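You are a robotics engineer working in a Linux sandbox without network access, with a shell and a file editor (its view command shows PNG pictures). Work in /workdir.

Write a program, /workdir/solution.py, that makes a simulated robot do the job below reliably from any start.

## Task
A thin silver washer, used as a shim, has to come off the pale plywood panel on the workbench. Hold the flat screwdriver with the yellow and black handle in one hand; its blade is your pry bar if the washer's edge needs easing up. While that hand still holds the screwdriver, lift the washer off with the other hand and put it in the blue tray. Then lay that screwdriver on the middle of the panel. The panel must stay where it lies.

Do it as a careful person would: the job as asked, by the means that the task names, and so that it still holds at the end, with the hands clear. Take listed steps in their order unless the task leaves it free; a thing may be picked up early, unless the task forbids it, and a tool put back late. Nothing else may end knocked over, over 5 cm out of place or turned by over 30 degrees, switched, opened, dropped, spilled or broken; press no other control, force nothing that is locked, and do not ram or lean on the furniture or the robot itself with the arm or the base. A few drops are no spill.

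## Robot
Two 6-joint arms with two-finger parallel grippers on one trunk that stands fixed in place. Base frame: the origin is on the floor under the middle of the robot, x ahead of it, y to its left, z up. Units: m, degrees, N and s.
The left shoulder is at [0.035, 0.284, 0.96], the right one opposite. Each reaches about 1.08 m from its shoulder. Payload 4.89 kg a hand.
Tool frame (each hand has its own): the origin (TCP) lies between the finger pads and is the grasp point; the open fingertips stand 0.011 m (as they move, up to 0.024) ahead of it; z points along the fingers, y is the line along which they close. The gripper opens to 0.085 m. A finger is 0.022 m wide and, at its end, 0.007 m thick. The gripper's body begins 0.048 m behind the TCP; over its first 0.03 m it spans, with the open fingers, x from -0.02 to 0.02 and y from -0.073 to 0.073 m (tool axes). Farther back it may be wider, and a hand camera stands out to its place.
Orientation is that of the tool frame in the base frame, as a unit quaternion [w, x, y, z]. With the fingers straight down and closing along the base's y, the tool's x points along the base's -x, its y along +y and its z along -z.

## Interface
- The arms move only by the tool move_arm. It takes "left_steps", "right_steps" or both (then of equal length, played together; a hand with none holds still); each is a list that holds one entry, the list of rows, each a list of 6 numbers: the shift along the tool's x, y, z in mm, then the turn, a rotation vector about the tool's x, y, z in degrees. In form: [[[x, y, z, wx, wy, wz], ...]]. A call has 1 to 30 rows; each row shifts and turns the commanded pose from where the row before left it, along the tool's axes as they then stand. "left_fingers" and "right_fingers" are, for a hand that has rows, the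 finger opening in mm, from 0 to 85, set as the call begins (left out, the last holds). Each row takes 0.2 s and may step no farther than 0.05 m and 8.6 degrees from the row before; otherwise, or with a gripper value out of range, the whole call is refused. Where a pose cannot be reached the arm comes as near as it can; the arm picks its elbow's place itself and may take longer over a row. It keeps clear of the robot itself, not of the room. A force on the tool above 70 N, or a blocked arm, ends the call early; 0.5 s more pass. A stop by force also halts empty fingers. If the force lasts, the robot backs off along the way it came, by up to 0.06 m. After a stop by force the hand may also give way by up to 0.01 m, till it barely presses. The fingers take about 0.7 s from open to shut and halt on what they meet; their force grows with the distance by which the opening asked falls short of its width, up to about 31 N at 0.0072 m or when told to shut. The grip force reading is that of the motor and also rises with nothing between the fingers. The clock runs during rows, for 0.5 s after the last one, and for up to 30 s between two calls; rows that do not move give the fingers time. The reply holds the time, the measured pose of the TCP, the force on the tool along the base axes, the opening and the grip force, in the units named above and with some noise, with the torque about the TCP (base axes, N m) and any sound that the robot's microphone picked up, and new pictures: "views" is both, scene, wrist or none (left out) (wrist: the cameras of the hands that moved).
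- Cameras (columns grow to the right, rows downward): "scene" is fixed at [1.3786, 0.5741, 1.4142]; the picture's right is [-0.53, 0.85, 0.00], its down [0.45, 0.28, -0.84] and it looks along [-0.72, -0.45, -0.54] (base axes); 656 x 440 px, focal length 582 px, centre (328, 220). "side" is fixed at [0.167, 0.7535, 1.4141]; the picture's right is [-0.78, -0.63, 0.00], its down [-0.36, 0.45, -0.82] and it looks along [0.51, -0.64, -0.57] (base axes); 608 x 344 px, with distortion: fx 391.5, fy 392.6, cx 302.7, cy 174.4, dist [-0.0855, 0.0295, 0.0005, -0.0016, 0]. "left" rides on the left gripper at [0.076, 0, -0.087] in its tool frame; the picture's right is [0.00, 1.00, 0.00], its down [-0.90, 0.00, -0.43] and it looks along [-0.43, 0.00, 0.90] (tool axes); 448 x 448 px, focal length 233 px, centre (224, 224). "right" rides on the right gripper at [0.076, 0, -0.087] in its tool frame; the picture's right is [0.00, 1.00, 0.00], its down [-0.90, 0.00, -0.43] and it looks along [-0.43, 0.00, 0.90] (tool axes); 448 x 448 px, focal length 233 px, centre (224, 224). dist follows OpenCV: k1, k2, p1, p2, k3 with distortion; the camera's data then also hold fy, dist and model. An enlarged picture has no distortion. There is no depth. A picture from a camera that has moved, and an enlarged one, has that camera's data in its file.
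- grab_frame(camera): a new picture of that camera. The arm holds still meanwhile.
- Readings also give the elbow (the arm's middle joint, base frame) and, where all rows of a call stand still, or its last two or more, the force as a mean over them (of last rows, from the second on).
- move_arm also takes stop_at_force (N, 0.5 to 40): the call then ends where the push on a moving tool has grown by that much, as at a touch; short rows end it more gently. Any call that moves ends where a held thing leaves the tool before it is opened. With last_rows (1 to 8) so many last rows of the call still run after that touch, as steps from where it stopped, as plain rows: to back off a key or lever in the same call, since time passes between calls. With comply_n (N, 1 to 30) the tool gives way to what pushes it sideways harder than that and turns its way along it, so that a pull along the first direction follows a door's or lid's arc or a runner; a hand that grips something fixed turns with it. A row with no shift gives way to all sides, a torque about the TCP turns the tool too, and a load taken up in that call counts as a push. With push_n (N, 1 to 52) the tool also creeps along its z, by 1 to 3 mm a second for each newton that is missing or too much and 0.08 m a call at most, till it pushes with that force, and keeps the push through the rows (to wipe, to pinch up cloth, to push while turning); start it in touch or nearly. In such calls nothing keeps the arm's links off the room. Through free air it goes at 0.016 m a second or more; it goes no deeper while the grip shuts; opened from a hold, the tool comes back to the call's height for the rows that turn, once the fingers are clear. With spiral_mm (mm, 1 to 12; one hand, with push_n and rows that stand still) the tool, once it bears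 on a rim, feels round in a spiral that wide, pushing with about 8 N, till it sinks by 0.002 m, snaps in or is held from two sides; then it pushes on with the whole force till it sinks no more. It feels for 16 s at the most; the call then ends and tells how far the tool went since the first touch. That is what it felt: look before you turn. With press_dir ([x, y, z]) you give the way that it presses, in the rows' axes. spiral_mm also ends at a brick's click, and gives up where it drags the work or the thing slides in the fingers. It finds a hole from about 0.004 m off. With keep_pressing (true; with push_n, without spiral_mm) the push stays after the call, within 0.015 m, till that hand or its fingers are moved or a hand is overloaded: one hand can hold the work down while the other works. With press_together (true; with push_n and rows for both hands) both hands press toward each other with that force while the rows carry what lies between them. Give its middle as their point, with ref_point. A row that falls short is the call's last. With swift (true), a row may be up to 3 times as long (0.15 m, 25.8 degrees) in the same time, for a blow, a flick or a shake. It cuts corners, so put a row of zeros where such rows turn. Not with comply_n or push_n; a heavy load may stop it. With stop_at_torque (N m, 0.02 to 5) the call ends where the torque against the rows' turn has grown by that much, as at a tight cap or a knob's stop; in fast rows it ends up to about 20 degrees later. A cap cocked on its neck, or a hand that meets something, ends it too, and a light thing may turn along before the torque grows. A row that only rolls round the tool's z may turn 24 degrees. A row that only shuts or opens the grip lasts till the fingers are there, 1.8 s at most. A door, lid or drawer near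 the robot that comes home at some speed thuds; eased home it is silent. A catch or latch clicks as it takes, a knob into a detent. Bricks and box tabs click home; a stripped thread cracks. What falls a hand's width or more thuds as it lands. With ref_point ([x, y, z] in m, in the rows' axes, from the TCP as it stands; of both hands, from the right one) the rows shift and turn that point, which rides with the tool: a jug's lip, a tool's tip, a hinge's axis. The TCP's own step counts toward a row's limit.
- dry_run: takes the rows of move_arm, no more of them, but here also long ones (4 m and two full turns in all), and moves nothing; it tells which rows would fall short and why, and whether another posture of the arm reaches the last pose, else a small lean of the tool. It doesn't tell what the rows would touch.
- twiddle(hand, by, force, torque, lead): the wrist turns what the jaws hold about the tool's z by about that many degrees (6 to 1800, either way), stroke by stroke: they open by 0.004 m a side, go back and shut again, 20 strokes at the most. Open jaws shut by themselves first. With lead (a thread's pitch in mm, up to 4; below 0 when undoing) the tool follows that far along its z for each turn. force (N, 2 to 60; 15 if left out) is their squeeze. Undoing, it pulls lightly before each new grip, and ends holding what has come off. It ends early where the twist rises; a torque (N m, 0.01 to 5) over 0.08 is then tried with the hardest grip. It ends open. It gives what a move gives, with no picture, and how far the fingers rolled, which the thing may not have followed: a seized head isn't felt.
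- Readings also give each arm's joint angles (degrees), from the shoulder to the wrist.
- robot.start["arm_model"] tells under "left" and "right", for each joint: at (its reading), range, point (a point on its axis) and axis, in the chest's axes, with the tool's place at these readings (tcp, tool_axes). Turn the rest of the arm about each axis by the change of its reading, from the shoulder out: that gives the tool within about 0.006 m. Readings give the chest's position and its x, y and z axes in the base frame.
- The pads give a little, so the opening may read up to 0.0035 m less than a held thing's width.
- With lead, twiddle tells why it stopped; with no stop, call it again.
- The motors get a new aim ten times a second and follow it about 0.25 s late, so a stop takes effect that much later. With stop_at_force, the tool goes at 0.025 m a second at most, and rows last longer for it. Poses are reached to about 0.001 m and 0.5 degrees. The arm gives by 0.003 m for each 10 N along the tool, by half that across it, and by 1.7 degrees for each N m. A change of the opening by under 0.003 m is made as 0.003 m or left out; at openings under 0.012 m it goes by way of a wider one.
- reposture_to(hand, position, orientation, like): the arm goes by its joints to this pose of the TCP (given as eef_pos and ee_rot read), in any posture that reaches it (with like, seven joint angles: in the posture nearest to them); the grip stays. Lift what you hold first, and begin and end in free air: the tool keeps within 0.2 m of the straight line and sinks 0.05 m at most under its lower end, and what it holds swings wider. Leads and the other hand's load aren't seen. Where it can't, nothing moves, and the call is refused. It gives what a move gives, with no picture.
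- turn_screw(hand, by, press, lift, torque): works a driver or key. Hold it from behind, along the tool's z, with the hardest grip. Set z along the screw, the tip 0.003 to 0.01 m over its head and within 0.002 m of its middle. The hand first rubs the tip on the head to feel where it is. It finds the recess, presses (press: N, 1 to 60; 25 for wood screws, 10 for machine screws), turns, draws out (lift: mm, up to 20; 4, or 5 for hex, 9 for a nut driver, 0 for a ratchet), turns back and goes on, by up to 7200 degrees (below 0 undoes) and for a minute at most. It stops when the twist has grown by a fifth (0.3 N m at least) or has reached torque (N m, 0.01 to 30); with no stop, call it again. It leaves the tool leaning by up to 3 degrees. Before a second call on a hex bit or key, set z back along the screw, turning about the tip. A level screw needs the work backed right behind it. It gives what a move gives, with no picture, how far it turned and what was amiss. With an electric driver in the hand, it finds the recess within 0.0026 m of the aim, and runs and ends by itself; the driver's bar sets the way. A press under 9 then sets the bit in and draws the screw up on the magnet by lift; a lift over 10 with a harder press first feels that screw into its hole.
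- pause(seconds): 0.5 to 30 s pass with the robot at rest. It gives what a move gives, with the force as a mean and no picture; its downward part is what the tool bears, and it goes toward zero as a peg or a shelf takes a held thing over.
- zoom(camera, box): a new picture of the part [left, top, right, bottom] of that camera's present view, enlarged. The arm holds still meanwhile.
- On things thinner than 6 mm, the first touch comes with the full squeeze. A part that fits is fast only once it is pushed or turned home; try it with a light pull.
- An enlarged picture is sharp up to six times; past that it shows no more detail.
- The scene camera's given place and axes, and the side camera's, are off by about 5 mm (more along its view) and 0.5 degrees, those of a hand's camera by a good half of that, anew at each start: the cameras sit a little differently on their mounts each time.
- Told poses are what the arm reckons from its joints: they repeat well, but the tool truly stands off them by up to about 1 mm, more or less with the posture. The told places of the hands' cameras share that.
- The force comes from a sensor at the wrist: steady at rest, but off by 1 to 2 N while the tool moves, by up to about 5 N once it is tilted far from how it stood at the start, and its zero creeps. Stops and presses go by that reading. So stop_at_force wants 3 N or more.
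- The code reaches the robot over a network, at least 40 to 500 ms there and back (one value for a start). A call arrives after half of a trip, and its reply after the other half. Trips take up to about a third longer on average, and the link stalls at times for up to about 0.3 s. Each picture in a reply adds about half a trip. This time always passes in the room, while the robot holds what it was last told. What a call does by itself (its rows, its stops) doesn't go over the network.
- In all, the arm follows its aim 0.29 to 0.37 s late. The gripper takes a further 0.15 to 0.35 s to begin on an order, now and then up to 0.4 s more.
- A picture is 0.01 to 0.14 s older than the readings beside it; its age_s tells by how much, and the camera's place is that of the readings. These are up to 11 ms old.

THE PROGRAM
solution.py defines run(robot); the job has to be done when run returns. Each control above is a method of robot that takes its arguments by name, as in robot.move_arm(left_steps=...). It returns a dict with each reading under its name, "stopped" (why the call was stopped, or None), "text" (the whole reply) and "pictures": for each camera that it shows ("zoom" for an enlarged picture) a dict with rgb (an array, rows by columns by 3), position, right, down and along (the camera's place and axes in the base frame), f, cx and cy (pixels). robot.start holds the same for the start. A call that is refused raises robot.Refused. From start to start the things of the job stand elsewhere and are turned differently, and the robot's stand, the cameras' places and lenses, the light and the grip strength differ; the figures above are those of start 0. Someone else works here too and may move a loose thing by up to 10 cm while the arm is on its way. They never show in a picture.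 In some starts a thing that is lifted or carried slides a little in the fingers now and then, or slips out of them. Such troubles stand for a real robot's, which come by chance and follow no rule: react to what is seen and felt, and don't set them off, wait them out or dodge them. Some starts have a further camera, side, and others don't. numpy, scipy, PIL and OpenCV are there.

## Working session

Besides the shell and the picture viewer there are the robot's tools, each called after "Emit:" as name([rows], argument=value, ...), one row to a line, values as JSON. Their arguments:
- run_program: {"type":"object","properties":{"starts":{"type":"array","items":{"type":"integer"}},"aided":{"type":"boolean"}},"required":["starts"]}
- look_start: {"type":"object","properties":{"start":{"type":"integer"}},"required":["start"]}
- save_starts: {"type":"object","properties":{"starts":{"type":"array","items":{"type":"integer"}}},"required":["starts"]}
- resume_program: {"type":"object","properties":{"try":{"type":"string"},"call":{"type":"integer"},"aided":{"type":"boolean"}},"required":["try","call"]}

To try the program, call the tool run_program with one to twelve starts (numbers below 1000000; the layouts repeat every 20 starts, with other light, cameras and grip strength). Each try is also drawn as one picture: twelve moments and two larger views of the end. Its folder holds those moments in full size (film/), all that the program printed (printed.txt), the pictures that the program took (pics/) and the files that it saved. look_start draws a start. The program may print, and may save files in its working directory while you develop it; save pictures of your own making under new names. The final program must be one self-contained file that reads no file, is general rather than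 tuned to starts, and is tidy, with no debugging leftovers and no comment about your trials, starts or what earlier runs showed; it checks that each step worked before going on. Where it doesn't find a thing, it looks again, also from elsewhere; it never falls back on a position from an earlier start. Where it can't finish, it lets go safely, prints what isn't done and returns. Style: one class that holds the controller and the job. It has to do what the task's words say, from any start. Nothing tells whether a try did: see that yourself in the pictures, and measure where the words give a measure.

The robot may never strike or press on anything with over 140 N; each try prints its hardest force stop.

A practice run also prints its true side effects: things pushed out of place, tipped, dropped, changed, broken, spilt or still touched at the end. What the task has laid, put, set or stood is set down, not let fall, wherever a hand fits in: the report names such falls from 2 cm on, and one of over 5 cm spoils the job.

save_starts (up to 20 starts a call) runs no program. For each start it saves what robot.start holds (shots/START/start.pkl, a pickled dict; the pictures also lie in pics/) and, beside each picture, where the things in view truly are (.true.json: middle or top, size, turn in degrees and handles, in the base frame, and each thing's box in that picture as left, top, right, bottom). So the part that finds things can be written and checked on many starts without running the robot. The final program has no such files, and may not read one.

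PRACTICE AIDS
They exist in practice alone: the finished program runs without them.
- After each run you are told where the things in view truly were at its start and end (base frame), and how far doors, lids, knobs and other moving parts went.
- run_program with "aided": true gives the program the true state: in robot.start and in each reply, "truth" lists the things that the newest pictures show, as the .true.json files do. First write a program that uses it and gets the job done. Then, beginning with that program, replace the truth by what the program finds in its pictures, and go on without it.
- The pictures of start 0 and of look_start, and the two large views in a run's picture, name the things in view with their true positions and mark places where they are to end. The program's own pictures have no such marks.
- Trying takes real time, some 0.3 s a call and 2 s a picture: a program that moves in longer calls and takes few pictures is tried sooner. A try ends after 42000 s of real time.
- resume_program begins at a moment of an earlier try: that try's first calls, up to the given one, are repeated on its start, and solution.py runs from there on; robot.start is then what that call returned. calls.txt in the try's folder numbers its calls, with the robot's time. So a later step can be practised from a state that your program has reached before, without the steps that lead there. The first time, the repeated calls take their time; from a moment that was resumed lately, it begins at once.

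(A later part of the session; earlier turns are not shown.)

Emit:
run_program(starts=[1,4,0,2,3,5], aided=true)

```text
start 1: the program ran to its end; ended at 364 s after 170 calls; force stops 1, the hardest at 84 N; side effects: none; picture: runs/005_start1/film.png
truly, at the start (base frame, m): flat screwdriver middle [0.76, 0.482, 0.765], turned -14.0 degrees; washer middle [0.863, -0.201, 0.762], turned -138.0 degrees; parts tray middle [0.814, -0.366, 0.763], turned 161.0 degrees; plywood back blank middle [0.81, -0.015, 0.755], turned 0.0 degrees; spray bottle trigger middle [0.923, -0.35, 0.975], turned to -0.0 degrees (shut 0.0, open 20.0); spray bottle middle [0.96, -0.35, 0.885], turned 0.0 degrees
truly, at the end (base frame, m): flat screwdriver middle [0.76, 0.482, 0.765], turned -14.0 degrees; washer middle [0.854, 0.047, 0.762], turned -168.0 degrees; parts tray middle [0.814, -0.366, 0.763], turned 161.0 degrees; plywood back blank middle [0.81, -0.015, 0.755], turned 0.0 degrees; spares drawer middle [0.835, 0.09, 0.625], slid to 0.0 (shut 0.0, open 0.36); castor middle [0.961, 0.272, 0.776], turned 80.0 degrees; third swivel hood of the base middle [0.987, 0.278, 0.776], turned to -0.0 degrees (shut 0.0, open 360.0); third twin wheel of the base middle [1.006, 0.282, 0.776], turned to 0.0 degrees (shut 0.0, open 360.0); castor middle [1.081, 0.258, 0.776], turned 100.0 degrees; fourth swivel hood of the base middle [1.103, 0.274, 0.776], turned to -0.0 degrees (shut 0.0, open 360.0); fourth twin wheel of the base middle [1.12, 0.284, 0.776], turned to 0.0 degrees (shut 0.0, open 360.0); long screw middle [0.953, 0.398, 0.759], turned 27.0 degrees; long screw middle [0.997, 0.398, 0.759], turned 74.0 degrees; spray bottle middle [0.96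, -0.35, 0.885], turned 0.0 degrees; long screw middle [0.964, 0.438, 0.759], turned 121.0 degrees; parts tray middle [0.975, 0.44, 0.763], turned 90.0 degrees
truly, parts that move: spray bottle trigger turns from 0 (shut) to 20 (open) degrees: -0 at the start, -0 to -0 on the way, -0 at the end; spares drawer slides from 0 (shut) to 360 (open) mm: 0 at the start, 0 to 0 on the way, 0 at the end; third swivel hood of the base turns from 0 (shut) to 360 (open) degrees: -0 at the start, -0 to -0 on the way, -0 at the end; third twin wheel of the base turns from 0 (shut) to 360 (open) degrees: 0 at the start, 0 to 0 on the way, 0 at the end; fourth swivel hood of the base turns from 0 (shut) to 360 (open) degrees: -0 at the start, -0 to -0 on the way, -0 at the end; fourth twin wheel of the base turns from 0 (shut) to 360 (open) degrees: 0 at the start, 0 to 0 on the way, 0 at the end
t the tool; the comma moved [-1. 10.  0.]
open=0.033 back=-1.5 close=(0.021, 0) push=None d=(0.0,0.0) touch z=0.7840 | closed z=0.7845 F=4.5 w=0.0232 g=16.6 closed z=0.7846 F=4.6 w=0.0232 g=36.5 -> liftFAIL z=0.7871 w=0.0128 g=0.1 stopped in row 2 (right hand): the force on the tool passed its limit  moved [3. 8. 0.]
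open=0.033 back=0 close=(0.021,) push=6 d=(0.0,0.0) touch z=0.7840 | closed z=0.7846 F=5.8 w=0.0232 g=18.1 -> liftFAIL z=0.8065 w=0.0196 g=0.0 stopped in row 5 (right hand): the held thing left the tool; the comma moved [-1.  0.  0.]
open=0.033 back=-1.5 close=(0.022,) push=None d=(0.0,0.0) touch z=0.7843 | closed z=0.7846 F=4.0 w=0.0232 g=17.5 -> OK w=0.0232 g=17.2 moved [ -2. -16.   0.]
open=0.033 back=-1.5 close=(0.02,) push=None d=(0.0,0.0) touch z=0.7839 | closed z=0.7847 F=4.8 w=0.0232 g=17.7 -> backFAIL z=0.8078 w=0.018 g=0.1 stopped in row 10 (right hand): the held thing left the tool; the comm moved [-1. 67.  0.]
open=0.033 back=-1.5 close=(0,) push=None d=(0.0,0.0) touch z=0.7841 | closed z=0.7846 F=3.8 w=0.0236 g=37.4 -> OK w=0.0236 g=37.7 moved [ -1. -61.   0.]
open=0.033 back=-1.5 close=(0.021, 0) push=None d=(0.0,0.0) touch z=0.7842 | closed z=0.7846 F=4.3 w=0.0232 g=17.4 closed z=0.7846 F=4.5 w=0.0232 g=36.2 -> OK w=0.0232 g=37.0 moved [0. 0. 0.]
open=0.033 back=0 close=(0.021,) push=6 d=(0.0,0.0) touch z=0.7838 | closed z=0.7846 F=5.9 w=0.0232 g=18.9 -> OK w=0.0232 g=18.8 moved [ 0. -1.  0.]
open=0.033 back=-1.5 close=(0.022,) push=None d=(0.0,0.0) touch z=0.7841 | closed z=0.7845 F=4.9 w=0.0232 g=17.4 -> outFAIL z=0.8067 w=0.0216 g=0.1 stopped in row 8 (right hand): the held thing left the tool; the comma moved [-1. 76.  0.]
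open=0.033 back=-1.5 close=(0.02,) push=None d=(0.0,0.0) touch z=0.7839 | closed z=0.7847 F=4.1 w=0.0232 g=17.3 -> liftFAIL z=0.8074 w=0.018 g=0.0 stopped in row 5 (right hand): the held thing left the tool; the comma moved [0. 0. 0.]
open=0.033 back=-1.5 close=(0,) push=None d=(0.0,0.0) touch z=0.7838 | closed z=0.7845 F=4.1 w=0.0232 g=34.8 -> OK w=0.0232 g=34.9 moved [ -2. -76.   0.]
open=0.033 back=-1.5 close=(0.021, 0) push=None d=(0.0,0.0) touch z=0.7841 | closed z=0.7846 F=4.5 w=0.0232 g=16.6 closed z=0.7846 F=4.2 w=0.0232 g=37.0 -> OK w=0.0232 g=36.1 moved [1. 0. 0.]
open=0.033 back=0 close=(0.021,) push=6 d=(0.0,0.0) touch z=0.7839 | closed z=0.7847 F=4.4 w=0.0232 g=18.3 -> outFAIL z=0.8072 w=0.0176 g=0.1 stopped in row 12 (right hand): the held thing left the tool; the comm moved [ -2. 181.   0.]

start 4: the program ran to its end; ended at 454 s after 199 calls; force stops 1, the hardest at 70 N; side effects: none; picture: runs/005_start4/film.png
truly, at the start (base frame, m): flat screwdriver middle [0.679, 0.454, 0.765], turned -104.0 degrees; washer middle [0.764, 0.13, 0.762], turned -7.0 degrees; parts tray middle [0.675, -0.353, 0.763], turned 0.0 degrees; plywood back blank middle [0.76, -0.015, 0.755], turned 0.0 degrees; long screw middle [0.903, 0.398, 0.759], turned 27.0 degrees; spray bottle trigger middle [0.873, -0.35, 0.975], turned to -0.0 degrees (shut 0.0, open 20.0); castor middle [0.911, 0.272, 0.776], turned 80.0 degrees; long screw middle [0.914, 0.438, 0.759], turned 121.0 degrees; short screw middle [0.905, 0.48, 0.759], turned -50.0 degrees; parts tray middle [0.925, 0.44, 0.763], turned 90.0 degrees; third swivel hood of the base middle [0.937, 0.278, 0.776], turned to -0.0 degrees (shut 0.0, open 360.0); long screw middle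 [0.947, 0.398, 0.759], turned 74.0 degrees; long screw middle [0.95, 0.444, 0.759], turned 168.0 degrees; third twin wheel of the base middle [0.956, 0.282, 0.776], turned to 0.0 degrees (shut 0.0, open 360.0); short screw middle [0.939, 0.477, 0.759], turned -3.0 degrees
truly, at the end (base frame, m): flat screwdriver middle [0.679, 0.454, 0.765], turned -104.0 degrees; washer middle [0.761, 0.123, 0.762], turned -47.0 degrees; parts tray middle [0.675, -0.353, 0.763], turned 0.0 degrees; plywood back blank middle [0.76, -0.015, 0.755], turned 0.0 degrees; spares drawer middle [0.785, 0.09, 0.625], slid to 0.0 (shut 0.0, open 0.36); castor middle [0.911, 0.272, 0.776], turned 80.0 degrees; third swivel hood of the base middle [0.937, 0.278, 0.776], turned to -0.0 degrees (shut 0.0, open 360.0); third twin wheel of the base middle [0.956, 0.282, 0.776], turned to 0.0 degrees (shut 0.0, open 360.0); castor middle [1.031, 0.258, 0.776], turned 100.0 degrees; long screw middle [0.903, 0.398, 0.759], turned 27.0 degrees; fourth swivel hood of the base middle [1.053, 0.274, 0.776], turned to -0.0 degrees (shut 0.0, open 360.0); long screw middle [0.947, 0.398, 0.759], turned 74.0 degrees; fourth twin wheel of the base middle [1.07, 0.284, 0.776], turned to 0.0 degrees (shut 0.0, open 360.0); long screw middle [0.914, 0.438, 0.759], turned 121.0 degrees; parts tray middle [0.925, 0.44, 0.763], turned 90.0 degrees; long screw middle [0.95, 0.444, 0.759], turned 168.0 degrees
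truly, parts that move: spray bottle trigger turns from 0 (shut) to 20 (open) degrees: -0 at the start, -0 to -0 on the way, -0 at the end; third swivel hood of the base turns from 0 (shut) to 360 (open) degrees: -0 at the start, -0 to -0 on the way, -0 at the end; third twin wheel of the base turns from 0 (shut) to 360 (open) degrees: 0 at the start, 0 to 0 on the way, 0 at the end; spares drawer slides from 0 (shut) to 360 (open) mm: 0 at the start, 0 to 0 on the way, 0 at the end; fourth swivel hood of the base turns from 0 (shut) to 360 (open) degrees: -0 at the start, -0 to -0 on the way, -0 at the end; fourth twin wheel of the base turns from 0 (shut) to 360 (open) degrees: 0 at the start, 0 to 0 on the way, 0 at the end
.]
open=0.033 back=0 close=(0.021,) push=6 d=(0.0,0.0) touch z=0.7843 | closed z=0.7850 F=5.7 w=0.024 g=18.6 -> OK w=0.024 g=18.8 moved [0. 0. 0.]
open=0.033 back=-1.5 close=(0.022,) push=None d=(0.0,0.0) touch z=0.7844 | closed z=0.7849 F=4.7 w=0.024 g=18.0 -> OK w=0.024 g=17.8 moved [0. 0. 0.]
open=0.033 back=-1.5 close=(0.02,) push=None d=(0.0,0.0) touch z=0.7843 | closed z=0.7850 F=4.7 w=0.024 g=18.4 -> OK w=0.024 g=19.0 moved [0. 0. 0.]
open=0.033 back=-1.5 close=(0,) push=None d=(0.0,0.0) touch z=0.7843 | closed z=0.7849 F=4.7 w=0.024 g=30.3 -> OK w=0.024 g=30.6 moved [0. 0. 0.]
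open=0.033 back=-1.5 close=(0.021, 0) push=None d=(0.0,0.0) touch z=0.7843 | closed z=0.7851 F=4.8 w=0.024 g=17.8 closed z=0.7851 F=4.6 w=0.024 g=32.7 -> OK w=0.024 g=32.9 moved [-1.  0.  0.]
open=0.033 back=0 close=(0.021,) push=6 d=(0.0,0.0) touch z=0.7843 | closed z=0.7851 F=6.1 w=0.024 g=18.4 -> OK w=0.024 g=18.3 moved [0. 0. 0.]
open=0.033 back=-1.5 close=(0.022,) push=None d=(0.0,0.0) touch z=0.7843 | closed z=0.7850 F=5.2 w=0.024 g=18.5 -> OK w=0.024 g=18.0 moved [0. 0. 0.]
open=0.033 back=-1.5 close=(0.02,) push=None d=(0.0,0.0) touch z=0.7843 | closed z=0.7849 F=4.8 w=0.024 g=18.1 -> OK w=0.024 g=17.9 moved [0. 0. 0.]
open=0.033 back=-1.5 close=(0,) push=None d=(0.0,0.0) touch z=0.7842 | closed z=0.7850 F=4.9 w=0.024 g=30.5 -> OK w=0.024 g=31.2 moved [0. 0. 0.]
open=0.033 back=-1.5 close=(0.021, 0) push=None d=(0.0,0.0) touch z=0.7844 | closed z=0.7851 F=4.8 w=0.024 g=19.4 closed z=0.7851 F=4.3 w=0.024 g=33.1 -> OK w=0.024 g=32.7 moved [0. 0. 0.]
open=0.033 back=0 close=(0.021,) push=6 d=(0.0,0.0) touch z=0.7844 | closed z=0.7851 F=5.9 w=0.0237 g=18.7 -> OK w=0.0237 g=18.3 moved [0. 0. 0.]
open=0.033 back=-1.5 close=(0.022,) push=None d=(0.0,0.0) touch z=0.7844 | closed z=0.7851 F=4.5 w=0.0237 g=17.9 -> OK w=0.0237 g=18.0 moved [0. 0. 0.]
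open=0.033 back=-1.5 close=(0.02,) push=None d=(0.0,0.0) touch z=0.7843 | closed z=0.7850 F=4.9 w=0.0237 g=18.2 -> OK w=0.0237 g=18.4 moved [ 0. -1.  0.]
open=0.033 back=-1.5 close=(0,) push=None d=(0.0,0.0) touch z=0.7844 | closed z=0.7851 F=4.6 w=0.0237 g=30.8 -> OK w=0.0237 g=30.5 moved [0. 0. 0.]
open=0.033 back=-1.5 close=(0.021, 0) push=None d=(0.0,0.0) touch z=0.7844 | closed z=0.7849 F=4.6 w=0.0237 g=19.0 closed z=0.7849 F=4.6 w=0.0237 g=32.6 -> OK w=0.0237 g=33.2 moved [0. 0. 0.]
open=0.033 back=0 close=(0.021,) push=6 d=(0.0,0.0) touch z=0.7843 | closed z=0.7850 F=5.7 w=0.0237 g=19.5 -> OK w=0.0237 g=19.2 moved [0. 0. 0.]

start 0: the program ran to its end; ended at 447 s after 201 calls; force stops 0; side effects: none; picture: runs/005_start0/film.png
truly, at the start (base frame, m): flat screwdriver middle [0.701, 0.473, 0.765], turned 88.0 degrees; washer middle [0.83, -0.18, 0.762], turned 85.0 degrees; parts tray middle [0.73, -0.4, 0.763], turned 90.0 degrees; plywood back blank middle [0.76, -0.065, 0.755], turned 0.0 degrees; spray bottle trigger middle [0.873, -0.4, 0.975], turned to -0.0 degrees (shut 0.0, open 20.0); castor middle [0.911, 0.222, 0.776], turned 80.0 degrees; third swivel hood of the base middle [0.937, 0.228, 0.776], turned to -0.0 degrees (shut 0.0, open 360.0); spray bottle middle [0.91, -0.4, 0.885], turned 0.0 degrees; third twin wheel of the base middle [0.956, 0.232, 0.776], turned to 0.0 degrees (shut 0.0, open 360.0); long screw middle [0.903, 0.348, 0.759], turned 27.0 degrees
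truly, at the end (base frame, m): flat screwdriver middle [0.701, 0.473, 0.765], turned 88.0 degrees; washer middle [0.829, -0.193, 0.762], turned 75.0 degrees; parts tray middle [0.73, -0.4, 0.763], turned 90.0 degrees; plywood back blank middle [0.76, -0.065, 0.755], turned 0.0 degrees; spray bottle middle [0.91, -0.4, 0.885], turned 0.0 degrees; spray bottle trigger middle [0.873, -0.4, 0.975], turned to -0.0 degrees (shut 0.0, open 20.0); spares drawer middle [0.785, 0.04, 0.625], slid to 0.0 (shut 0.0, open 0.36); castor middle [0.911, 0.222, 0.776], turned 80.0 degrees; five-star base middle [1.255, -0.13, 0.789], turned 0.0 degrees; third swivel hood of the base middle [0.937, 0.228, 0.776], turned to -0.0 degrees (shut 0.0, open 360.0); third twin wheel of the base middle [0.956, 0.232, 0.776], turned to 0.0 degrees (shut 0.0, open 360.0); long screw middle [0.903, 0.348, 0.759], turned 27.0 degrees
truly, parts that move: spray bottle trigger turns from 0 (shut) to 20 (open) degrees: -0 at the start, -0 to -0 on the way, -0 at the end; third swivel hood of the base turns from 0 (shut) to 360 (open) degrees: -0 at the start, -0 to -0 on the way, -0 at the end; third twin wheel of the base turns from 0 (shut) to 360 (open) degrees: 0 at the start, 0 to 0 on the way, 0 at the end; spares drawer slides from 0 (shut) to 360 (open) mm: 0 at the start, 0 to 0 on the way, 0 at the end; fourth swivel hood of the base turns from 0 (shut) to 360 (open) degrees: -0 at the start, -0 to -0 on the way, -0 at the end; fourth twin wheel of the base turns from 0 (shut) to 360 (open) degrees: 0 at the start, 0 to 0 on the way, 0 at the end
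,0.0) touch z=0.7840 | closed z=0.7847 F=6.1 w=0.0235 g=17.8 -> OK w=0.0235 g=17.5 moved [ 0. -1.  0.]
open=0.033 back=-1.5 close=(0.022,) push=None d=(0.0,0.0) touch z=0.7840 | closed z=0.7847 F=4.4 w=0.0235 g=17.2 -> OK w=0.0235 g=17.4 moved [ 0. -1.  0.]
open=0.033 back=-1.5 close=(0.02,) push=None d=(0.0,0.0) touch z=0.7841 | closed z=0.7847 F=4.6 w=0.0235 g=17.6 -> OK w=0.0235 g=17.5 moved [ 0. -1.  0.]
open=0.033 back=-1.5 close=(0,) push=None d=(0.0,0.0) touch z=0.7841 | closed z=0.7848 F=4.5 w=0.0232 g=30.7 -> OK w=0.0232 g=30.5 moved [0. 0. 0.]
open=0.033 back=-1.5 close=(0.021, 0) push=None d=(0.0,0.0) touch z=0.7839 | closed z=0.7846 F=4.0 w=0.0232 g=17.1 closed z=0.7846 F=4.0 w=0.0232 g=29.7 -> OK w=0.0232 g=30.4 moved [ 0. -1.  0.]
open=0.033 back=0 close=(0.021,) push=6 d=(0.0,0.0) touch z=0.7841 | closed z=0.7848 F=5.4 w=0.0232 g=17.7 -> OK w=0.0232 g=17.2 moved [1. 0. 0.]
open=0.033 back=-1.5 close=(0.022,) push=None d=(0.0,0.0) touch z=0.7842 | closed z=0.7850 F=3.8 w=0.0232 g=17.5 -> OK w=0.0232 g=17.1 moved [ 0. -1.  0.]
open=0.033 back=-1.5 close=(0.02,) push=None d=(0.0,0.0) touch z=0.7840 | closed z=0.7849 F=6.6 w=0.0232 g=17.6 -> OK w=0.0232 g=17.3 moved [0. 0. 0.]
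open=0.033 back=-1.5 close=(0,) push=None d=(0.0,0.0) touch z=0.7841 | closed z=0.7851 F=3.6 w=0.0232 g=30.8 -> OK w=0.0232 g=31.7 moved [ 0. -1.  0.]
open=0.033 back=-1.5 close=(0.021, 0) push=None d=(0.0,0.0) touch z=0.7839 | closed z=0.7849 F=4.2 w=0.0232 g=18.0 closed z=0.7849 F=4.2 w=0.0232 g=30.2 -> OK w=0.0232 g=30.0 moved [0. 0. 0.]
open=0.033 back=0 close=(0.021,) push=6 d=(0.0,0.0) touch z=0.7840 | closed z=0.7848 F=7.2 w=0.0232 g=17.4 -> OK w=0.0232 g=17.3 moved [ 0. -1.  0.]
open=0.033 back=-1.5 close=(0.022,) push=None d=(0.0,0.0) touch z=0.7839 | closed z=0.7848 F=3.5 w=0.0232 g=17.2 -> OK w=0.0232 g=16.5 moved [ 0. -1.  0.]
open=0.033 back=-1.5 close=(0.02,) push=None d=(0.0,0.0) touch z=0.7842 | closed z=0.7848 F=4.1 w=0.0232 g=17.3 -> OK w=0.0232 g=17.2 moved [0. 0. 0.]
open=0.033 back=-1.5 close=(0,) push=None d=(0.0,0.0) touch z=0.7840 | closed z=0.7847 F=3.6 w=0.0232 g=30.7 -> OK w=0.0232 g=30.9 moved [-1. -1.  0.]
open=0.033 back=-1.5 close=(0.021, 0) push=None d=(0.0,0.0) touch z=0.7840 | closed z=0.7847 F=4.8 w=0.0232 g=17.9 closed z=0.7847 F=4.8 w=0.0232 g=29.7 -> OK w=0.0232 g=30.3 moved [ 0. -1.  0.]
open=0.033 back=0 close=(0.021,) push=6 d=(0.0,0.0) touch z=0.7840 | closed z=0.7847 F=4.4 w=0.0232 g=17.7 -> OK w=0.0232 g=17.8 moved [ 0. -1.  0.]

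start 2: the program ran to its end; ended at 481 s after 198 calls; force stops 0; side effects: none; picture: runs/005_start2/film.png
truly, at the start (base frame, m): flat screwdriver middle [0.682, 0.373, 0.765], turned 101.0 degrees; washer middle [0.721, -0.077, 0.762], turned -113.0 degrees; parts tray middle [0.686, -0.37, 0.763], turned -12.0 degrees; plywood back blank middle [0.76, -0.015, 0.755], turned 0.0 degrees; spray bottle trigger middle [0.873, -0.35, 0.975], turned to -0.0 degrees (shut 0.0, open 20.0); spray bottle middle [0.91, -0.35, 0.885], turned 0.0 degrees; castor middle [0.911, 0.272, 0.776], turned 80.0 degrees
truly, at the end (base frame, m): flat screwdriver middle [0.682, 0.373, 0.765], turned 101.0 degrees; washer middle [0.661, -0.109, 0.762], turned -105.0 degrees; parts tray middle [0.686, -0.37, 0.763], turned -12.0 degrees; plywood back blank middle [0.76, -0.015, 0.755], turned 0.0 degrees; spares drawer middle [0.785, 0.09, 0.625], slid to 0.0 (shut 0.0, open 0.36); spray bottle middle [0.91, -0.35, 0.885], turned 0.0 degrees; spray bottle trigger middle [0.873, -0.35, 0.975], turned to -0.0 degrees (shut 0.0, open 20.0); castor middle [0.911, 0.272, 0.776], turned 80.0 degrees
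truly, parts that move: spray bottle trigger turns from 0 (shut) to 20 (open) degrees: -0 at the start, -0 to -0 on the way, -0 at the end; spares drawer slides from 0 (shut) to 360 (open) mm: 0 at the start, 0 to 0 on the way, 0 at the end; third swivel hood of the base turns from 0 (shut) to 360 (open) degrees: -0 at the start, -0 to -0 on the way, -0 at the end; third twin wheel of the base turns from 0 (shut) to 360 (open) degrees: 0 at the start, 0 to 0 on the way, 0 at the end; fourth swivel hood of the base turns from 0 (shut) to 360 (open) degrees: -0 at the start, -0 to -0 on the way, -0 at the end
ck=0 close=(0.021,) push=6 d=(0.0,0.0) touch z=0.7840 | closed z=0.7847 F=7.9 w=0.0232 g=18.3 -> OK w=0.0232 g=18.1 moved [1. 0. 0.]
open=0.033 back=-1.5 close=(0.022,) push=None d=(0.0,0.0) touch z=0.7840 | closed z=0.7847 F=6.9 w=0.0232 g=1.0 -> OK w=0.0232 g=17.3 moved [0. 1. 0.]
open=0.033 back=-1.5 close=(0.02,) push=None d=(0.0,0.0) touch z=0.7838 | closed z=0.7847 F=4.8 w=0.0232 g=18.3 -> OK w=0.0232 g=18.1 moved [0. 0. 0.]
open=0.033 back=-1.5 close=(0,) push=None d=(0.0,0.0) touch z=0.7841 | closed z=0.7846 F=5.8 w=0.0232 g=35.7 -> OK w=0.0232 g=36.0 moved [-1.  0.  0.]
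open=0.033 back=-1.5 close=(0.021, 0) push=None d=(0.0,0.0) touch z=0.7839 | closed z=0.7848 F=5.3 w=0.0232 g=18.4 closed z=0.7848 F=5.6 w=0.0232 g=37.1 -> OK w=0.0232 g=37.4 moved [0. 0. 0.]
open=0.033 back=0 close=(0.021,) push=6 d=(0.0,0.0) touch z=0.7841 | closed z=0.7847 F=5.4 w=0.0232 g=17.9 -> OK w=0.0232 g=18.4 moved [1. 0. 0.]
open=0.033 back=-1.5 close=(0.022,) push=None d=(0.0,0.0) touch z=0.7839 | closed z=0.7848 F=6.3 w=0.0232 g=1.2 -> OK w=0.0232 g=17.9 moved [0. 0. 0.]
open=0.033 back=-1.5 close=(0.02,) push=None d=(0.0,0.0) touch z=0.7839 | closed z=0.7846 F=7.7 w=0.0232 g=17.7 -> OK w=0.0232 g=18.1 moved [0. 0. 0.]
open=0.033 back=-1.5 close=(0,) push=None d=(0.0,0.0) touch z=0.7841 | closed z=0.7847 F=5.1 w=0.0232 g=35.6 -> OK w=0.0232 g=35.1 moved [0. 0. 0.]
open=0.033 back=-1.5 close=(0.021, 0) push=None d=(0.0,0.0) touch z=0.7839 | closed z=0.7848 F=5.2 w=0.0232 g=18.4 closed z=0.7848 F=5.5 w=0.0232 g=37.7 -> OK w=0.0232 g=37.7 moved [0. 0. 0.]
open=0.033 back=0 close=(0.021,) push=6 d=(0.0,0.0) touch z=0.7840 | closed z=0.7846 F=4.8 w=0.0232 g=18.5 -> OK w=0.0232 g=18.4 moved [0. 0. 0.]
open=0.033 back=-1.5 close=(0.022,) push=None d=(0.0,0.0) touch z=0.7840 | closed z=0.7846 F=7.2 w=0.0232 g=2.0 -> OK w=0.0232 g=17.9 moved [0. 0. 0.]
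open=0.033 back=-1.5 close=(0.02,) push=None d=(0.0,0.0) touch z=0.7841 | closed z=0.7847 F=8.1 w=0.0232 g=17.8 -> OK w=0.0232 g=17.5 moved [0. 0. 0.]
open=0.033 back=-1.5 close=(0,) push=None d=(0.0,0.0) touch z=0.7840 | closed z=0.7844 F=7.9 w=0.0232 g=39.1 -> OK w=0.0232 g=38.7 moved [0. 0. 0.]
open=0.033 back=-1.5 close=(0.021, 0) push=None d=(0.0,0.0) touch z=0.7840 | closed z=0.7846 F=5.4 w=0.0232 g=16.5 closed z=0.7846 F=5.1 w=0.0232 g=37.2 -> OK w=0.0232 g=37.3 moved [1. 1. 0.]
open=0.033 back=0 close=(0.021,) push=6 d=(0.0,0.0) touch z=0.7840 | closed z=0.7847 F=5.1 w=0.0232 g=18.6 -> OK w=0.0232 g=18.2 moved [0. 0. 0.]

start 3: the program ran to its end; ended at 391 s after 184 calls; force stops 0; side effects: none; picture: runs/005_start3/film.png
truly, at the start (base frame, m): flat screwdriver middle [0.71, 0.436, 0.765], turned 125.0 degrees; washer middle [0.621, -0.046, 0.762], turned 117.0 degrees; parts tray middle [0.702, -0.362, 0.763], turned -176.0 degrees; plywood back blank middle [0.71, -0.015, 0.755], turned 0.0 degrees; spray bottle trigger middle [0.823, -0.35, 0.975], turned to -0.0 degrees (shut 0.0, open 20.0); spray bottle middle [0.86, -0.35, 0.885], turned 0.0 degrees; castor middle [0.861, 0.272, 0.776], turned 80.0 degrees; third swivel hood of the base middle [0.887, 0.278, 0.776], turned to -0.0 degrees (shut 0.0, open 360.0); third twin wheel of the base middle [0.906, 0.282, 0.776], turned to 0.0 degrees (shut 0.0, open 360.0); long screw middle [0.853, 0.398, 0.759], turned 27.0 degrees; long screw middle [0.864, 0.438, 0.759], turned 121.0 degrees; long screw middle [0.897, 0.398, 0.759], turned 74.0 degrees
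truly, at the end (base frame, m): flat screwdriver middle [0.71, 0.436, 0.765], turned 125.0 degrees; washer middle [0.621, -0.057, 0.762], turned 105.0 degrees; parts tray middle [0.702, -0.362, 0.763], turned -176.0 degrees; plywood back blank middle [0.71, -0.015, 0.755], turned 0.0 degrees; spares drawer middle [0.735, 0.09, 0.625], slid to 0.0 (shut 0.0, open 0.36); spray bottle middle [0.86, -0.35, 0.885], turned 0.0 degrees; castor middle [0.861, 0.272, 0.776], turned 80.0 degrees; spray bottle trigger middle [0.823, -0.35, 0.975], turned to -0.0 degrees (shut 0.0, open 20.0); third swivel hood of the base middle [0.887, 0.278, 0.776], turned to -0.0 degrees (shut 0.0, open 360.0); third twin wheel of the base middle [0.906, 0.282, 0.776], turned to 0.0 degrees (shut 0.0, open 360.0); long screw middle [0.853, 0.398, 0.759], turned 27.0 degrees; long screw middle [0.864, 0.438, 0.759], turned 121.0 degrees; long screw middle [0.897, 0.398, 0.759], turned 74.0 degrees
truly, parts that move: spray bottle trigger turns from 0 (shut) to 20 (open) degrees: -0 at the start, -0 to -0 on the way, -0 at the end; third swivel hood of the base turns from 0 (shut) to 360 (open) degrees: -0 at the start, -0 to -0 on the way, -0 at the end; third twin wheel of the base turns from 0 (shut) to 360 (open) degrees: 0 at the start, 0 to 0 on the way, 0 at the end; spares drawer slides from 0 (shut) to 360 (open) mm: 0 at the start, 0 to 0 on the way, 0 at the end; fourth swivel hood of the base turns from 0 (shut) to 360 (open) degrees: -0 at the start, -0 to -0 on the way, -0 at the end; fourth twin wheel of the base turns from 0 (shut) to 360 (open) degrees: 0 at the start, 0 to 0 on the way, 0 at the end
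.7 w=0.0231 g=17.8 -> OK w=0.0231 g=17.6 moved [0. 1. 0.]
open=0.033 back=-1.5 close=(0,) push=None d=(0.0,0.0) touch z=0.7842 | closed z=0.7848 F=6.5 w=0.0231 g=36.8 -> OK w=0.0231 g=37.1 moved [0. 0. 0.]
open=0.033 back=-1.5 close=(0.021, 0) push=None d=(0.0,0.0) touch z=0.7841 | closed z=0.7848 F=5.5 w=0.0231 g=17.5 closed z=0.7848 F=5.2 w=0.0231 g=35.2 -> OK w=0.0231 g=35.2 moved [0. 0. 0.]
open=0.033 back=0 close=(0.021,) push=6 d=(0.0,0.0) touch z=0.7841 | closed z=0.7846 F=6.1 w=0.0231 g=17.3 -> outFAIL z=0.8070 w=0.0213 g=0.8 stopped in row 6 (right hand): the held thing left the tool; the comma moved [  0. -63.   0.]
open=0.033 back=-1.5 close=(0.022,) push=None d=(0.0,0.0) touch z=0.7840 | closed z=0.7849 F=6.5 w=0.0231 g=3.5 -> OK w=0.0231 g=3.2 moved [0. 0. 0.]
open=0.033 back=-1.5 close=(0.02,) push=None d=(0.0,0.0) touch z=0.7841 | closed z=0.7847 F=5.5 w=0.0231 g=17.8 -> OK w=0.0231 g=18.2 moved [1. 0. 0.]
open=0.033 back=-1.5 close=(0,) push=None d=(0.0,0.0) touch z=0.7841 | closed z=0.7849 F=5.6 w=0.0231 g=36.3 -> OK w=0.0231 g=37.1 moved [0. 0. 0.]
open=0.033 back=-1.5 close=(0.021, 0) push=None d=(0.0,0.0) touch z=0.7839 | closed z=0.7849 F=5.1 w=0.0231 g=16.9 closed z=0.7849 F=5.4 w=0.0231 g=34.7 -> OK w=0.0231 g=35.7 moved [0. 0. 0.]
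open=0.033 back=0 close=(0.021,) push=6 d=(0.0,0.0) touch z=0.7842 | closed z=0.7848 F=4.9 w=0.0231 g=17.5 -> liftFAIL z=0.8076 w=0.0207 g=0.2 stopped in row 5 (right hand): the held thing left the tool; the comma moved [0. 0. 0.]
open=0.033 back=-1.5 close=(0.022,) push=None d=(0.0,0.0) touch z=0.7841 | closed z=0.7850 F=4.8 w=0.0231 g=5.0 -> liftFAIL z=0.8072 w=0.0216 g=0.0  moved [-2.  1.  0.]
open=0.033 back=-1.5 close=(0.02,) push=None d=(0.0,0.0) touch z=0.7842 | closed z=0.7846 F=5.0 w=0.0231 g=17.2 -> backFAIL z=0.8076 w=0.0196 g=0.1 stopped in row 11 (right hand): the held thing left the tool; the comm moved [  1. -60.   0.]
open=0.033 back=-1.5 close=(0,) push=None d=(0.0,0.0) touch z=0.7840 | closed z=0.7848 F=6.1 w=0.0231 g=36.9 -> OK w=0.0231 g=36.7 moved [  0. -35.   0.]
open=0.033 back=-1.5 close=(0.021, 0) push=None d=(0.0,0.0) touch z=0.7842 | closed z=0.7848 F=5.1 w=0.0231 g=16.5 closed z=0.7848 F=5.4 w=0.0231 g=35.4 -> outFAIL z=0.8071 w=0.0 g=16.3 stopped in row 4 (right hand): the held thing left the tool; the comma moved [ 0. 15.  0.]
open=0.033 back=0 close=(0.021,) push=6 d=(0.0,0.0) touch z=0.7843 | closed z=0.7850 F=6.0 w=0.0231 g=18.2 -> OK w=0.0231 g=17.9 moved [  1. -15.   0.]

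start 5: the program ran to its end; ended at 451 s after 189 calls; force stops 1, the hardest at 141 N; side effects: none; picture: runs/005_start5/film.png
truly, at the start (base frame, m): flat screwdriver middle [0.718, 0.477, 0.765], turned 21.0 degrees; washer middle [0.722, -0.212, 0.762], turned -137.0 degrees; parts tray middle [0.73, -0.35, 0.763], turned 90.0 degrees; plywood back blank middle [0.76, -0.015, 0.755], turned 0.0 degrees; spray bottle trigger middle [0.873, -0.35, 0.975], turned to -0.0 degrees (shut 0.0, open 20.0); spray bottle middle [0.91, -0.35, 0.885], turned 0.0 degrees; castor middle [0.911, 0.272, 0.776], turned 80.0 degrees
truly, at the end (base frame, m): flat screwdriver middle [0.718, 0.477, 0.765], turned 21.0 degrees; washer middle [0.721, -0.011, 0.762], turned -105.0 degrees; parts tray middle [0.73, -0.35, 0.763], turned 90.0 degrees; plywood back blank middle [0.76, -0.015, 0.755], turned 0.0 degrees; spares drawer middle [0.785, 0.09, 0.625], slid to 0.0 (shut 0.0, open 0.36); castor middle [0.911, 0.272, 0.776], turned 80.0 degrees; third swivel hood of the base middle [0.937, 0.278, 0.776], turned to -0.0 degrees (shut 0.0, open 360.0); third twin wheel of the base middle [0.956, 0.282, 0.776], turned to 0.0 degrees (shut 0.0, open 360.0); spray bottle middle [0.91, -0.35, 0.885], turned 0.0 degrees; spray bottle trigger middle [0.873, -0.35, 0.975], turned to -0.0 degrees (shut 0.0, open 20.0); castor middle [1.031, 0.258, 0.776], turned 100.0 degrees; fourth swivel hood of the base middle [1.053, 0.274, 0.776], turned to -0.0 degrees (shut 0.0, open 360.0)
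truly, parts that move: spray bottle trigger turns from 0 (shut) to 20 (open) degrees: -0 at the start, -0 to -0 on the way, -0 at the end; spares drawer slides from 0 (shut) to 360 (open) mm: 0 at the start, 0 to 0 on the way, 0 at the end; third swivel hood of the base turns from 0 (shut) to 360 (open) degrees: -0 at the start, -0 to -0 on the way, -0 at the end; third twin wheel of the base turns from 0 (shut) to 360 (open) degrees: 0 at the start, 0 to 0 on the way, 0 at the end; fourth swivel hood of the base turns from 0 (shut) to 360 (open) degrees: -0 at the start, -0 to -0 on the way, -0 at the end; fourth twin wheel of the base turns from 0 (shut) to 360 (open) degrees: 0 at the start, 0 to 0 on the way, 0 at the end
0) touch z=0.7844 | closed z=0.7850 F=4.1 w=0.0231 g=17.2 -> OK w=0.0231 g=17.2 moved [0. 0. 0.]
open=0.033 back=-1.5 close=(0.02,) push=None d=(0.0,0.0) touch z=0.7845 | closed z=0.7849 F=4.4 w=0.0231 g=16.0 -> OK w=0.0231 g=15.7 moved [0. 0. 0.]
open=0.033 back=-1.5 close=(0,) push=None d=(0.0,0.0) touch z=0.7844 | closed z=0.7852 F=5.3 w=0.0231 g=30.4 -> OK w=0.0231 g=29.7 moved [0. 0. 0.]
open=0.033 back=-1.5 close=(0.021, 0) push=None d=(0.0,0.0) touch z=0.7844 | closed z=0.7850 F=5.0 w=0.0231 g=17.7 closed z=0.7851 F=4.6 w=0.0231 g=29.1 -> OK w=0.0231 g=28.7 moved [0. 0. 0.]
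open=0.033 back=0 close=(0.021,) push=6 d=(0.0,0.0) touch z=0.7842 | closed z=0.7849 F=6.3 w=0.0231 g=17.8 -> backFAIL z=0.8082 w=0.0207 g=0.0 stopped in row 9 (right hand): the held thing left the tool; the comma moved [  1. -86.   0.]
open=0.033 back=-1.5 close=(0.022,) push=None d=(0.0,0.0) touch z=0.7846 | closed z=0.7851 F=5.1 w=0.0231 g=17.1 -> OK w=0.0231 g=17.1 moved [0. 0. 0.]
open=0.033 back=-1.5 close=(0.02,) push=None d=(0.0,0.0) touch z=0.7842 | closed z=0.7851 F=4.1 w=0.0231 g=17.3 -> OK w=0.0231 g=16.6 moved [0. 0. 0.]
open=0.033 back=-1.5 close=(0,) push=None d=(0.0,0.0) touch z=0.7841 | closed z=0.7851 F=4.9 w=0.0231 g=27.9 -> OK w=0.0231 g=28.5 moved [0. 0. 0.]
open=0.033 back=-1.5 close=(0.021, 0) push=None d=(0.0,0.0) touch z=0.7842 | closed z=0.7849 F=4.1 w=0.0231 g=16.9 closed z=0.7849 F=4.3 w=0.0231 g=29.0 -> OK w=0.0231 g=28.7 moved [-1.  0.  0.]
open=0.033 back=0 close=(0.021,) push=6 d=(0.0,0.0) touch z=0.7843 | closed z=0.7851 F=7.2 w=0.0231 g=17.3 -> backFAIL z=0.8077 w=0.0207 g=0.2 stopped in row 12 (right hand): the held thing left the tool; the comm moved [  0. -14.   0.]
open=0.033 back=-1.5 close=(0.022,) push=None d=(0.0,0.0) touch z=0.7842 | closed z=0.7850 F=4.2 w=0.0231 g=16.4 -> OK w=0.0231 g=16.8 moved [0. 0. 0.]
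open=0.033 back=-1.5 close=(0.02,) push=None d=(0.0,0.0) touch z=0.7844 | closed z=0.7849 F=5.6 w=0.0231 g=16.3 -> OK w=0.0231 g=16.6 moved [0. 0. 0.]
open=0.033 back=-1.5 close=(0,) push=None d=(0.0,0.0) touch z=0.7844 | closed z=0.7852 F=4.6 w=0.0231 g=30.0 -> OK w=0.0231 g=30.0 moved [-1.  0.  0.]
open=0.033 back=-1.5 close=(0.021, 0) push=None d=(0.0,0.0) touch z=0.7844 | closed z=0.7850 F=4.9 w=0.0231 g=17.5 closed z=0.7850 F=5.0 w=0.0231 g=28.9 -> OK w=0.0231 g=28.4 moved [0. 0. 0.]
open=0.033 back=0 close=(0.021,) push=6 d=(0.0,0.0) touch z=0.7843 | closed z=0.7852 F=4.8 w=0.0231 g=17.3 -> OK w=0.0231 g=16.8 moved [0. 0. 0.]
```

```bash
cd /workdir; for s in 1 4 5; do echo "== $s"; grep -n "open=" runs/005_start$s/printed.txt | head -9 | cut -c1-330; done; for s in 0 2 3; do echo "== $s"; grep -n "FAIL" runs/005_start$s/printed.txt | cut -c1-330; done; ls runs/005_start5; grep -v "move_arm$" runs/005_start5/calls.txt | head
```

```text
== 1
1:open=0.033 back=-1.5 close=(0.022,) push=None d=(0.0,0.0) touch z=0.7840 | closed z=0.7846 F=5.3 w=0.0232 g=18.3 -> liftFAIL z=0.8077 w=0.0216 g=0.1 stopped in row 5 (right hand): the held thing left the tool; the comma moved [0. 0. 0.]
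2:open=0.033 back=-1.5 close=(0.02,) push=None d=(0.0,0.0) touch z=0.7841 | closed z=0.7847 F=5.0 w=0.0232 g=20.5 -> backFAIL z=0.8069 w=0.02 g=0.3 stopped in row 9 (right hand): the held thing left the tool; the comma moved [ 1. 86.  0.]
3:open=0.033 back=-1.5 close=(0,) push=None d=(0.0,0.0) touch z=0.7839 | closed z=0.7846 F=4.6 w=0.0232 g=38.1 -> outFAIL z=0.8067 w=0.0 g=29.0 stopped in row 9 (right hand): the held thing left the tool; the comma moved [  0. 104.   0.]
4:open=0.033 back=-1.5 close=(0.021, 0) push=None d=(0.0,0.0) touch z=0.7839 | closed z=0.7846 F=4.3 w=0.0239 g=18.1 closed z=0.7849 F=5.7 w=0.0239 g=35.8 -> liftFAIL z=0.8071 w=0.0128 g=0.1 stopped in row 5 (right hand): the held thing left the tool; the comma moved [-2. 10.  0.]
5:open=0.033 back=0 close=(0.021,) push=6 d=(0.0,0.0) touch z=0.7840 | closed z=0.7845 F=6.5 w=0.0236 g=18.0 -> liftFAIL z=0.8066 w=0.0209 g=0.1 stopped in row 5 (right hand): the held thing left the tool; the comma moved [ 0. -1.  0.]
6:open=0.033 back=-1.5 close=(0.022,) push=None d=(0.0,0.0) touch z=0.7842 | closed z=0.7848 F=4.1 w=0.0232 g=17.9 -> outFAIL z=0.8069 w=0.0193 g=0.1 stopped in row 4 (right hand): the held thing left the tool; the comma moved [  0. -27.   0.]
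7:open=0.033 back=-1.5 close=(0.02,) push=None d=(0.0,0.0) touch z=0.7839 | closed z=0.7845 F=4.1 w=0.0236 g=20.0 -> OK w=0.0236 g=19.5 moved [  -1. -112.    0.]
8:open=0.033 back=-1.5 close=(0,) push=None d=(0.0,0.0) touch z=0.7841 | closed z=0.7850 F=6.1 w=0.0236 g=33.9 -> liftFAIL z=0.7988 w=0.0065 g=1.5 stopped in row 4 (right hand): the held thing left the tool; the comma moved [-1. 10.  0.]
9:open=0.033 back=-1.5 close=(0.021, 0) push=None d=(0.0,0.0) touch z=0.7840 | closed z=0.7845 F=4.5 w=0.0232 g=16.6 closed z=0.7846 F=4.6 w=0.0232 g=36.5 -> liftFAIL z=0.7871 w=0.0128 g=0.1 stopped in row 2 (right hand): the force on the tool passed its limit  moved [3. 8. 0.]
== 4
1:open=0.033 back=-1.5 close=(0.022,) push=None d=(0.0,0.0) touch z=0.7844 | closed z=0.7851 F=4.7 w=0.0237 g=17.8 -> OK w=0.0237 g=17.9 moved [ 0. -1.  0.]
2:open=0.033 back=-1.5 close=(0.02,) push=None d=(0.0,0.0) touch z=0.7844 | closed z=0.7849 F=6.8 w=0.0237 g=18.2 -> OK w=0.0237 g=17.9 moved [0. 0. 0.]
3:open=0.033 back=-1.5 close=(0,) push=None d=(0.0,0.0) touch z=0.7844 | closed z=0.7851 F=4.9 w=0.0237 g=30.9 -> outFAIL z=0.8076 w=0.0 g=20.0 stopped in row 3 (right hand): the held thing left the tool; the comma moved [-2. -6.  0.]
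4:open=0.033 back=-1.5 close=(0.021, 0) push=None d=(0.0,0.0) touch z=0.7843 | closed z=0.7849 F=4.6 w=0.024 g=18.3 closed z=0.7849 F=4.2 w=0.024 g=32.7 -> OK w=0.024 g=33.4 moved [0. 1. 0.]
5:open=0.033 back=0 close=(0.021,) push=6 d=(0.0,0.0) touch z=0.7843 | closed z=0.7850 F=5.7 w=0.024 g=18.6 -> OK w=0.024 g=18.8 moved [0. 0. 0.]
6:open=0.033 back=-1.5 close=(0.022,) push=None d=(0.0,0.0) touch z=0.7844 | closed z=0.7849 F=4.7 w=0.024 g=18.0 -> OK w=0.024 g=17.8 moved [0. 0. 0.]
7:open=0.033 back=-1.5 close=(0.02,) push=None d=(0.0,0.0) touch z=0.7843 | closed z=0.7850 F=4.7 w=0.024 g=18.4 -> OK w=0.024 g=19.0 moved [0. 0. 0.]
8:open=0.033 back=-1.5 close=(0,) push=None d=(0.0,0.0) touch z=0.7843 | closed z=0.7849 F=4.7 w=0.024 g=30.3 -> OK w=0.024 g=30.6 moved [0. 0. 0.]
9:open=0.033 back=-1.5 close=(0.021, 0) push=None d=(0.0,0.0) touch z=0.7843 | closed z=0.7851 F=4.8 w=0.024 g=17.8 closed z=0.7851 F=4.6 w=0.024 g=32.7 -> OK w=0.024 g=32.9 moved [-1.  0.  0.]
== 5
1:open=0.033 back=-1.5 close=(0.022,) push=None d=(0.0,0.0) touch z=0.7842 | closed z=0.7849 F=4.6 w=0.0231 g=17.4 -> backFAIL z=0.8072 w=0.0167 g=1.1 stopped in row 12 (right hand): the held thing left the tool; the comm moved [ 0. 11.  0.]
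2:open=0.033 back=-1.5 close=(0.02,) push=None d=(0.0,0.0) touch z=0.7844 | closed z=0.7850 F=5.4 w=0.0235 g=17.0 -> outFAIL z=0.8076 w=0.0201 g=0.0 stopped in row 12 (right hand): the held thing left the tool; the comm moved [  0. 132.   0.]
3:open=0.033 back=-1.5 close=(0,) push=None d=(0.0,0.0) touch z=0.7845 | closed z=0.7853 F=7.9 w=0.0235 g=26.2 -> liftFAIL z=0.7879 w=0.0041 g=0.2 stopped in row 3 (right hand): the force on the tool passed its limit  moved [ 1. -6.  0.]
4:open=0.033 back=-1.5 close=(0.021, 0) push=None d=(0.0,0.0) touch z=0.7841 | closed z=0.7852 F=5.1 w=0.0231 g=16.7 closed z=0.7852 F=5.3 w=0.0231 g=29.2 -> outFAIL z=0.8080 w=0.0119 g=1.2 stopped in row 12 (right hand): the held thing left the tool; the comm moved [ -2. 176.   0.]
5:open=0.033 back=0 close=(0.021,) push=6 d=(0.0,0.0) touch z=0.7844 | closed z=0.7849 F=5.9 w=0.0231 g=17.1 -> outFAIL z=0.8065 w=0.0207 g=0.2 stopped in row 4 (right hand): the held thing left the tool; the comma moved [  1. -12.   0.]
6:open=0.033 back=-1.5 close=(0.022,) push=None d=(0.0,0.0) touch z=0.7844 | closed z=0.7850 F=4.1 w=0.0231 g=17.2 -> OK w=0.0231 g=17.2 moved [0. 0. 0.]
7:open=0.033 back=-1.5 close=(0.02,) push=None d=(0.0,0.0) touch z=0.7845 | closed z=0.7849 F=4.4 w=0.0231 g=16.0 -> OK w=0.0231 g=15.7 moved [0. 0. 0.]
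8:open=0.033 back=-1.5 close=(0,) push=None d=(0.0,0.0) touch z=0.7844 | closed z=0.7852 F=5.3 w=0.0231 g=30.4 -> OK w=0.0231 g=29.7 moved [0. 0. 0.]
9:open=0.033 back=-1.5 close=(0.021, 0) push=None d=(0.0,0.0) touch z=0.7844 | closed z=0.7850 F=5.0 w=0.0231 g=17.7 closed z=0.7851 F=4.6 w=0.0231 g=29.1 -> OK w=0.0231 g=28.7 moved [0. 0. 0.]
== 0
== 2
1:open=0.033 back=-1.5 close=(0.022,) push=None d=(0.0,0.0) touch z=0.7841 | closed z=0.7846 F=6.6 w=0.0216 g=0.0 -> liftFAIL z=0.8075 w=0.0216 g=0.1  moved [-62. -34.   0.]
== 3
3:open=0.033 back=-1.5 close=(0,) push=None d=(0.0,0.0) touch z=0.7841 | closed z=0.7848 F=7.0 w=0.0231 g=36.6 -> outFAIL z=0.8075 w=0.0 g=29.0 stopped in row 5 (right hand): the held thing left the tool; the comma moved [-1. 38.  0.]
4:open=0.033 back=-1.5 close=(0.021, 0) push=None d=(0.0,0.0) touch z=0.7841 | closed z=0.7848 F=5.9 w=0.0231 g=17.3 closed z=0.7848 F=5.8 w=0.0231 g=35.9 -> outFAIL z=0.8076 w=0.0128 g=0.1 stopped in row 11 (right hand): the held thing left the tool; the comm moved [  0. 130.   0.]
6:open=0.033 back=-1.5 close=(0.022,) push=None d=(0.0,0.0) touch z=0.7843 | closed z=0.7849 F=4.6 w=0.0231 g=18.1 -> outFAIL z=0.8072 w=0.0216 g=0.0 stopped in row 4 (right hand): the held thing left the tool; the comma moved [  0. -14.   0.]
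10:open=0.033 back=0 close=(0.021,) push=6 d=(0.0,0.0) touch z=0.7841 | closed z=0.7846 F=6.1 w=0.0231 g=17.3 -> outFAIL z=0.8070 w=0.0213 g=0.8 stopped in row 6 (right hand): the held thing left the tool; the comma moved [  0. -63.   0.]
15:open=0.033 back=0 close=(0.021,) push=6 d=(0.0,0.0) touch z=0.7842 | closed z=0.7848 F=4.9 w=0.0231 g=17.5 -> liftFAIL z=0.8076 w=0.0207 g=0.2 stopped in row 5 (right hand): the held thing left the tool; the comma moved [0. 0. 0.]
16:open=0.033 back=-1.5 close=(0.022,) push=None d=(0.0,0.0) touch z=0.7841 | closed z=0.7850 F=4.8 w=0.0231 g=5.0 -> liftFAIL z=0.8072 w=0.0216 g=0.0  moved [-2.  1.  0.]
17:open=0.033 back=-1.5 close=(0.02,) push=None d=(0.0,0.0) touch z=0.7842 | closed z=0.7846 F=5.0 w=0.0231 g=17.2 -> backFAIL z=0.8076 w=0.0196 g=0.1 stopped in row 11 (right hand): the held thing left the tool; the comm moved [  1. -60.   0.]
19:open=0.033 back=-1.5 close=(0.021, 0) push=None d=(0.0,0.0) touch z=0.7842 | closed z=0.7848 F=5.1 w=0.0231 g=16.5 closed z=0.7848 F=5.4 w=0.0231 g=35.4 -> outFAIL z=0.8071 w=0.0 g=16.3 stopped in row 4 (right hand): the held thing left the tool; the comma moved [ 0. 15.  0.]
calls.txt
film
film.png
pics
printed.txt
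solution.py
```

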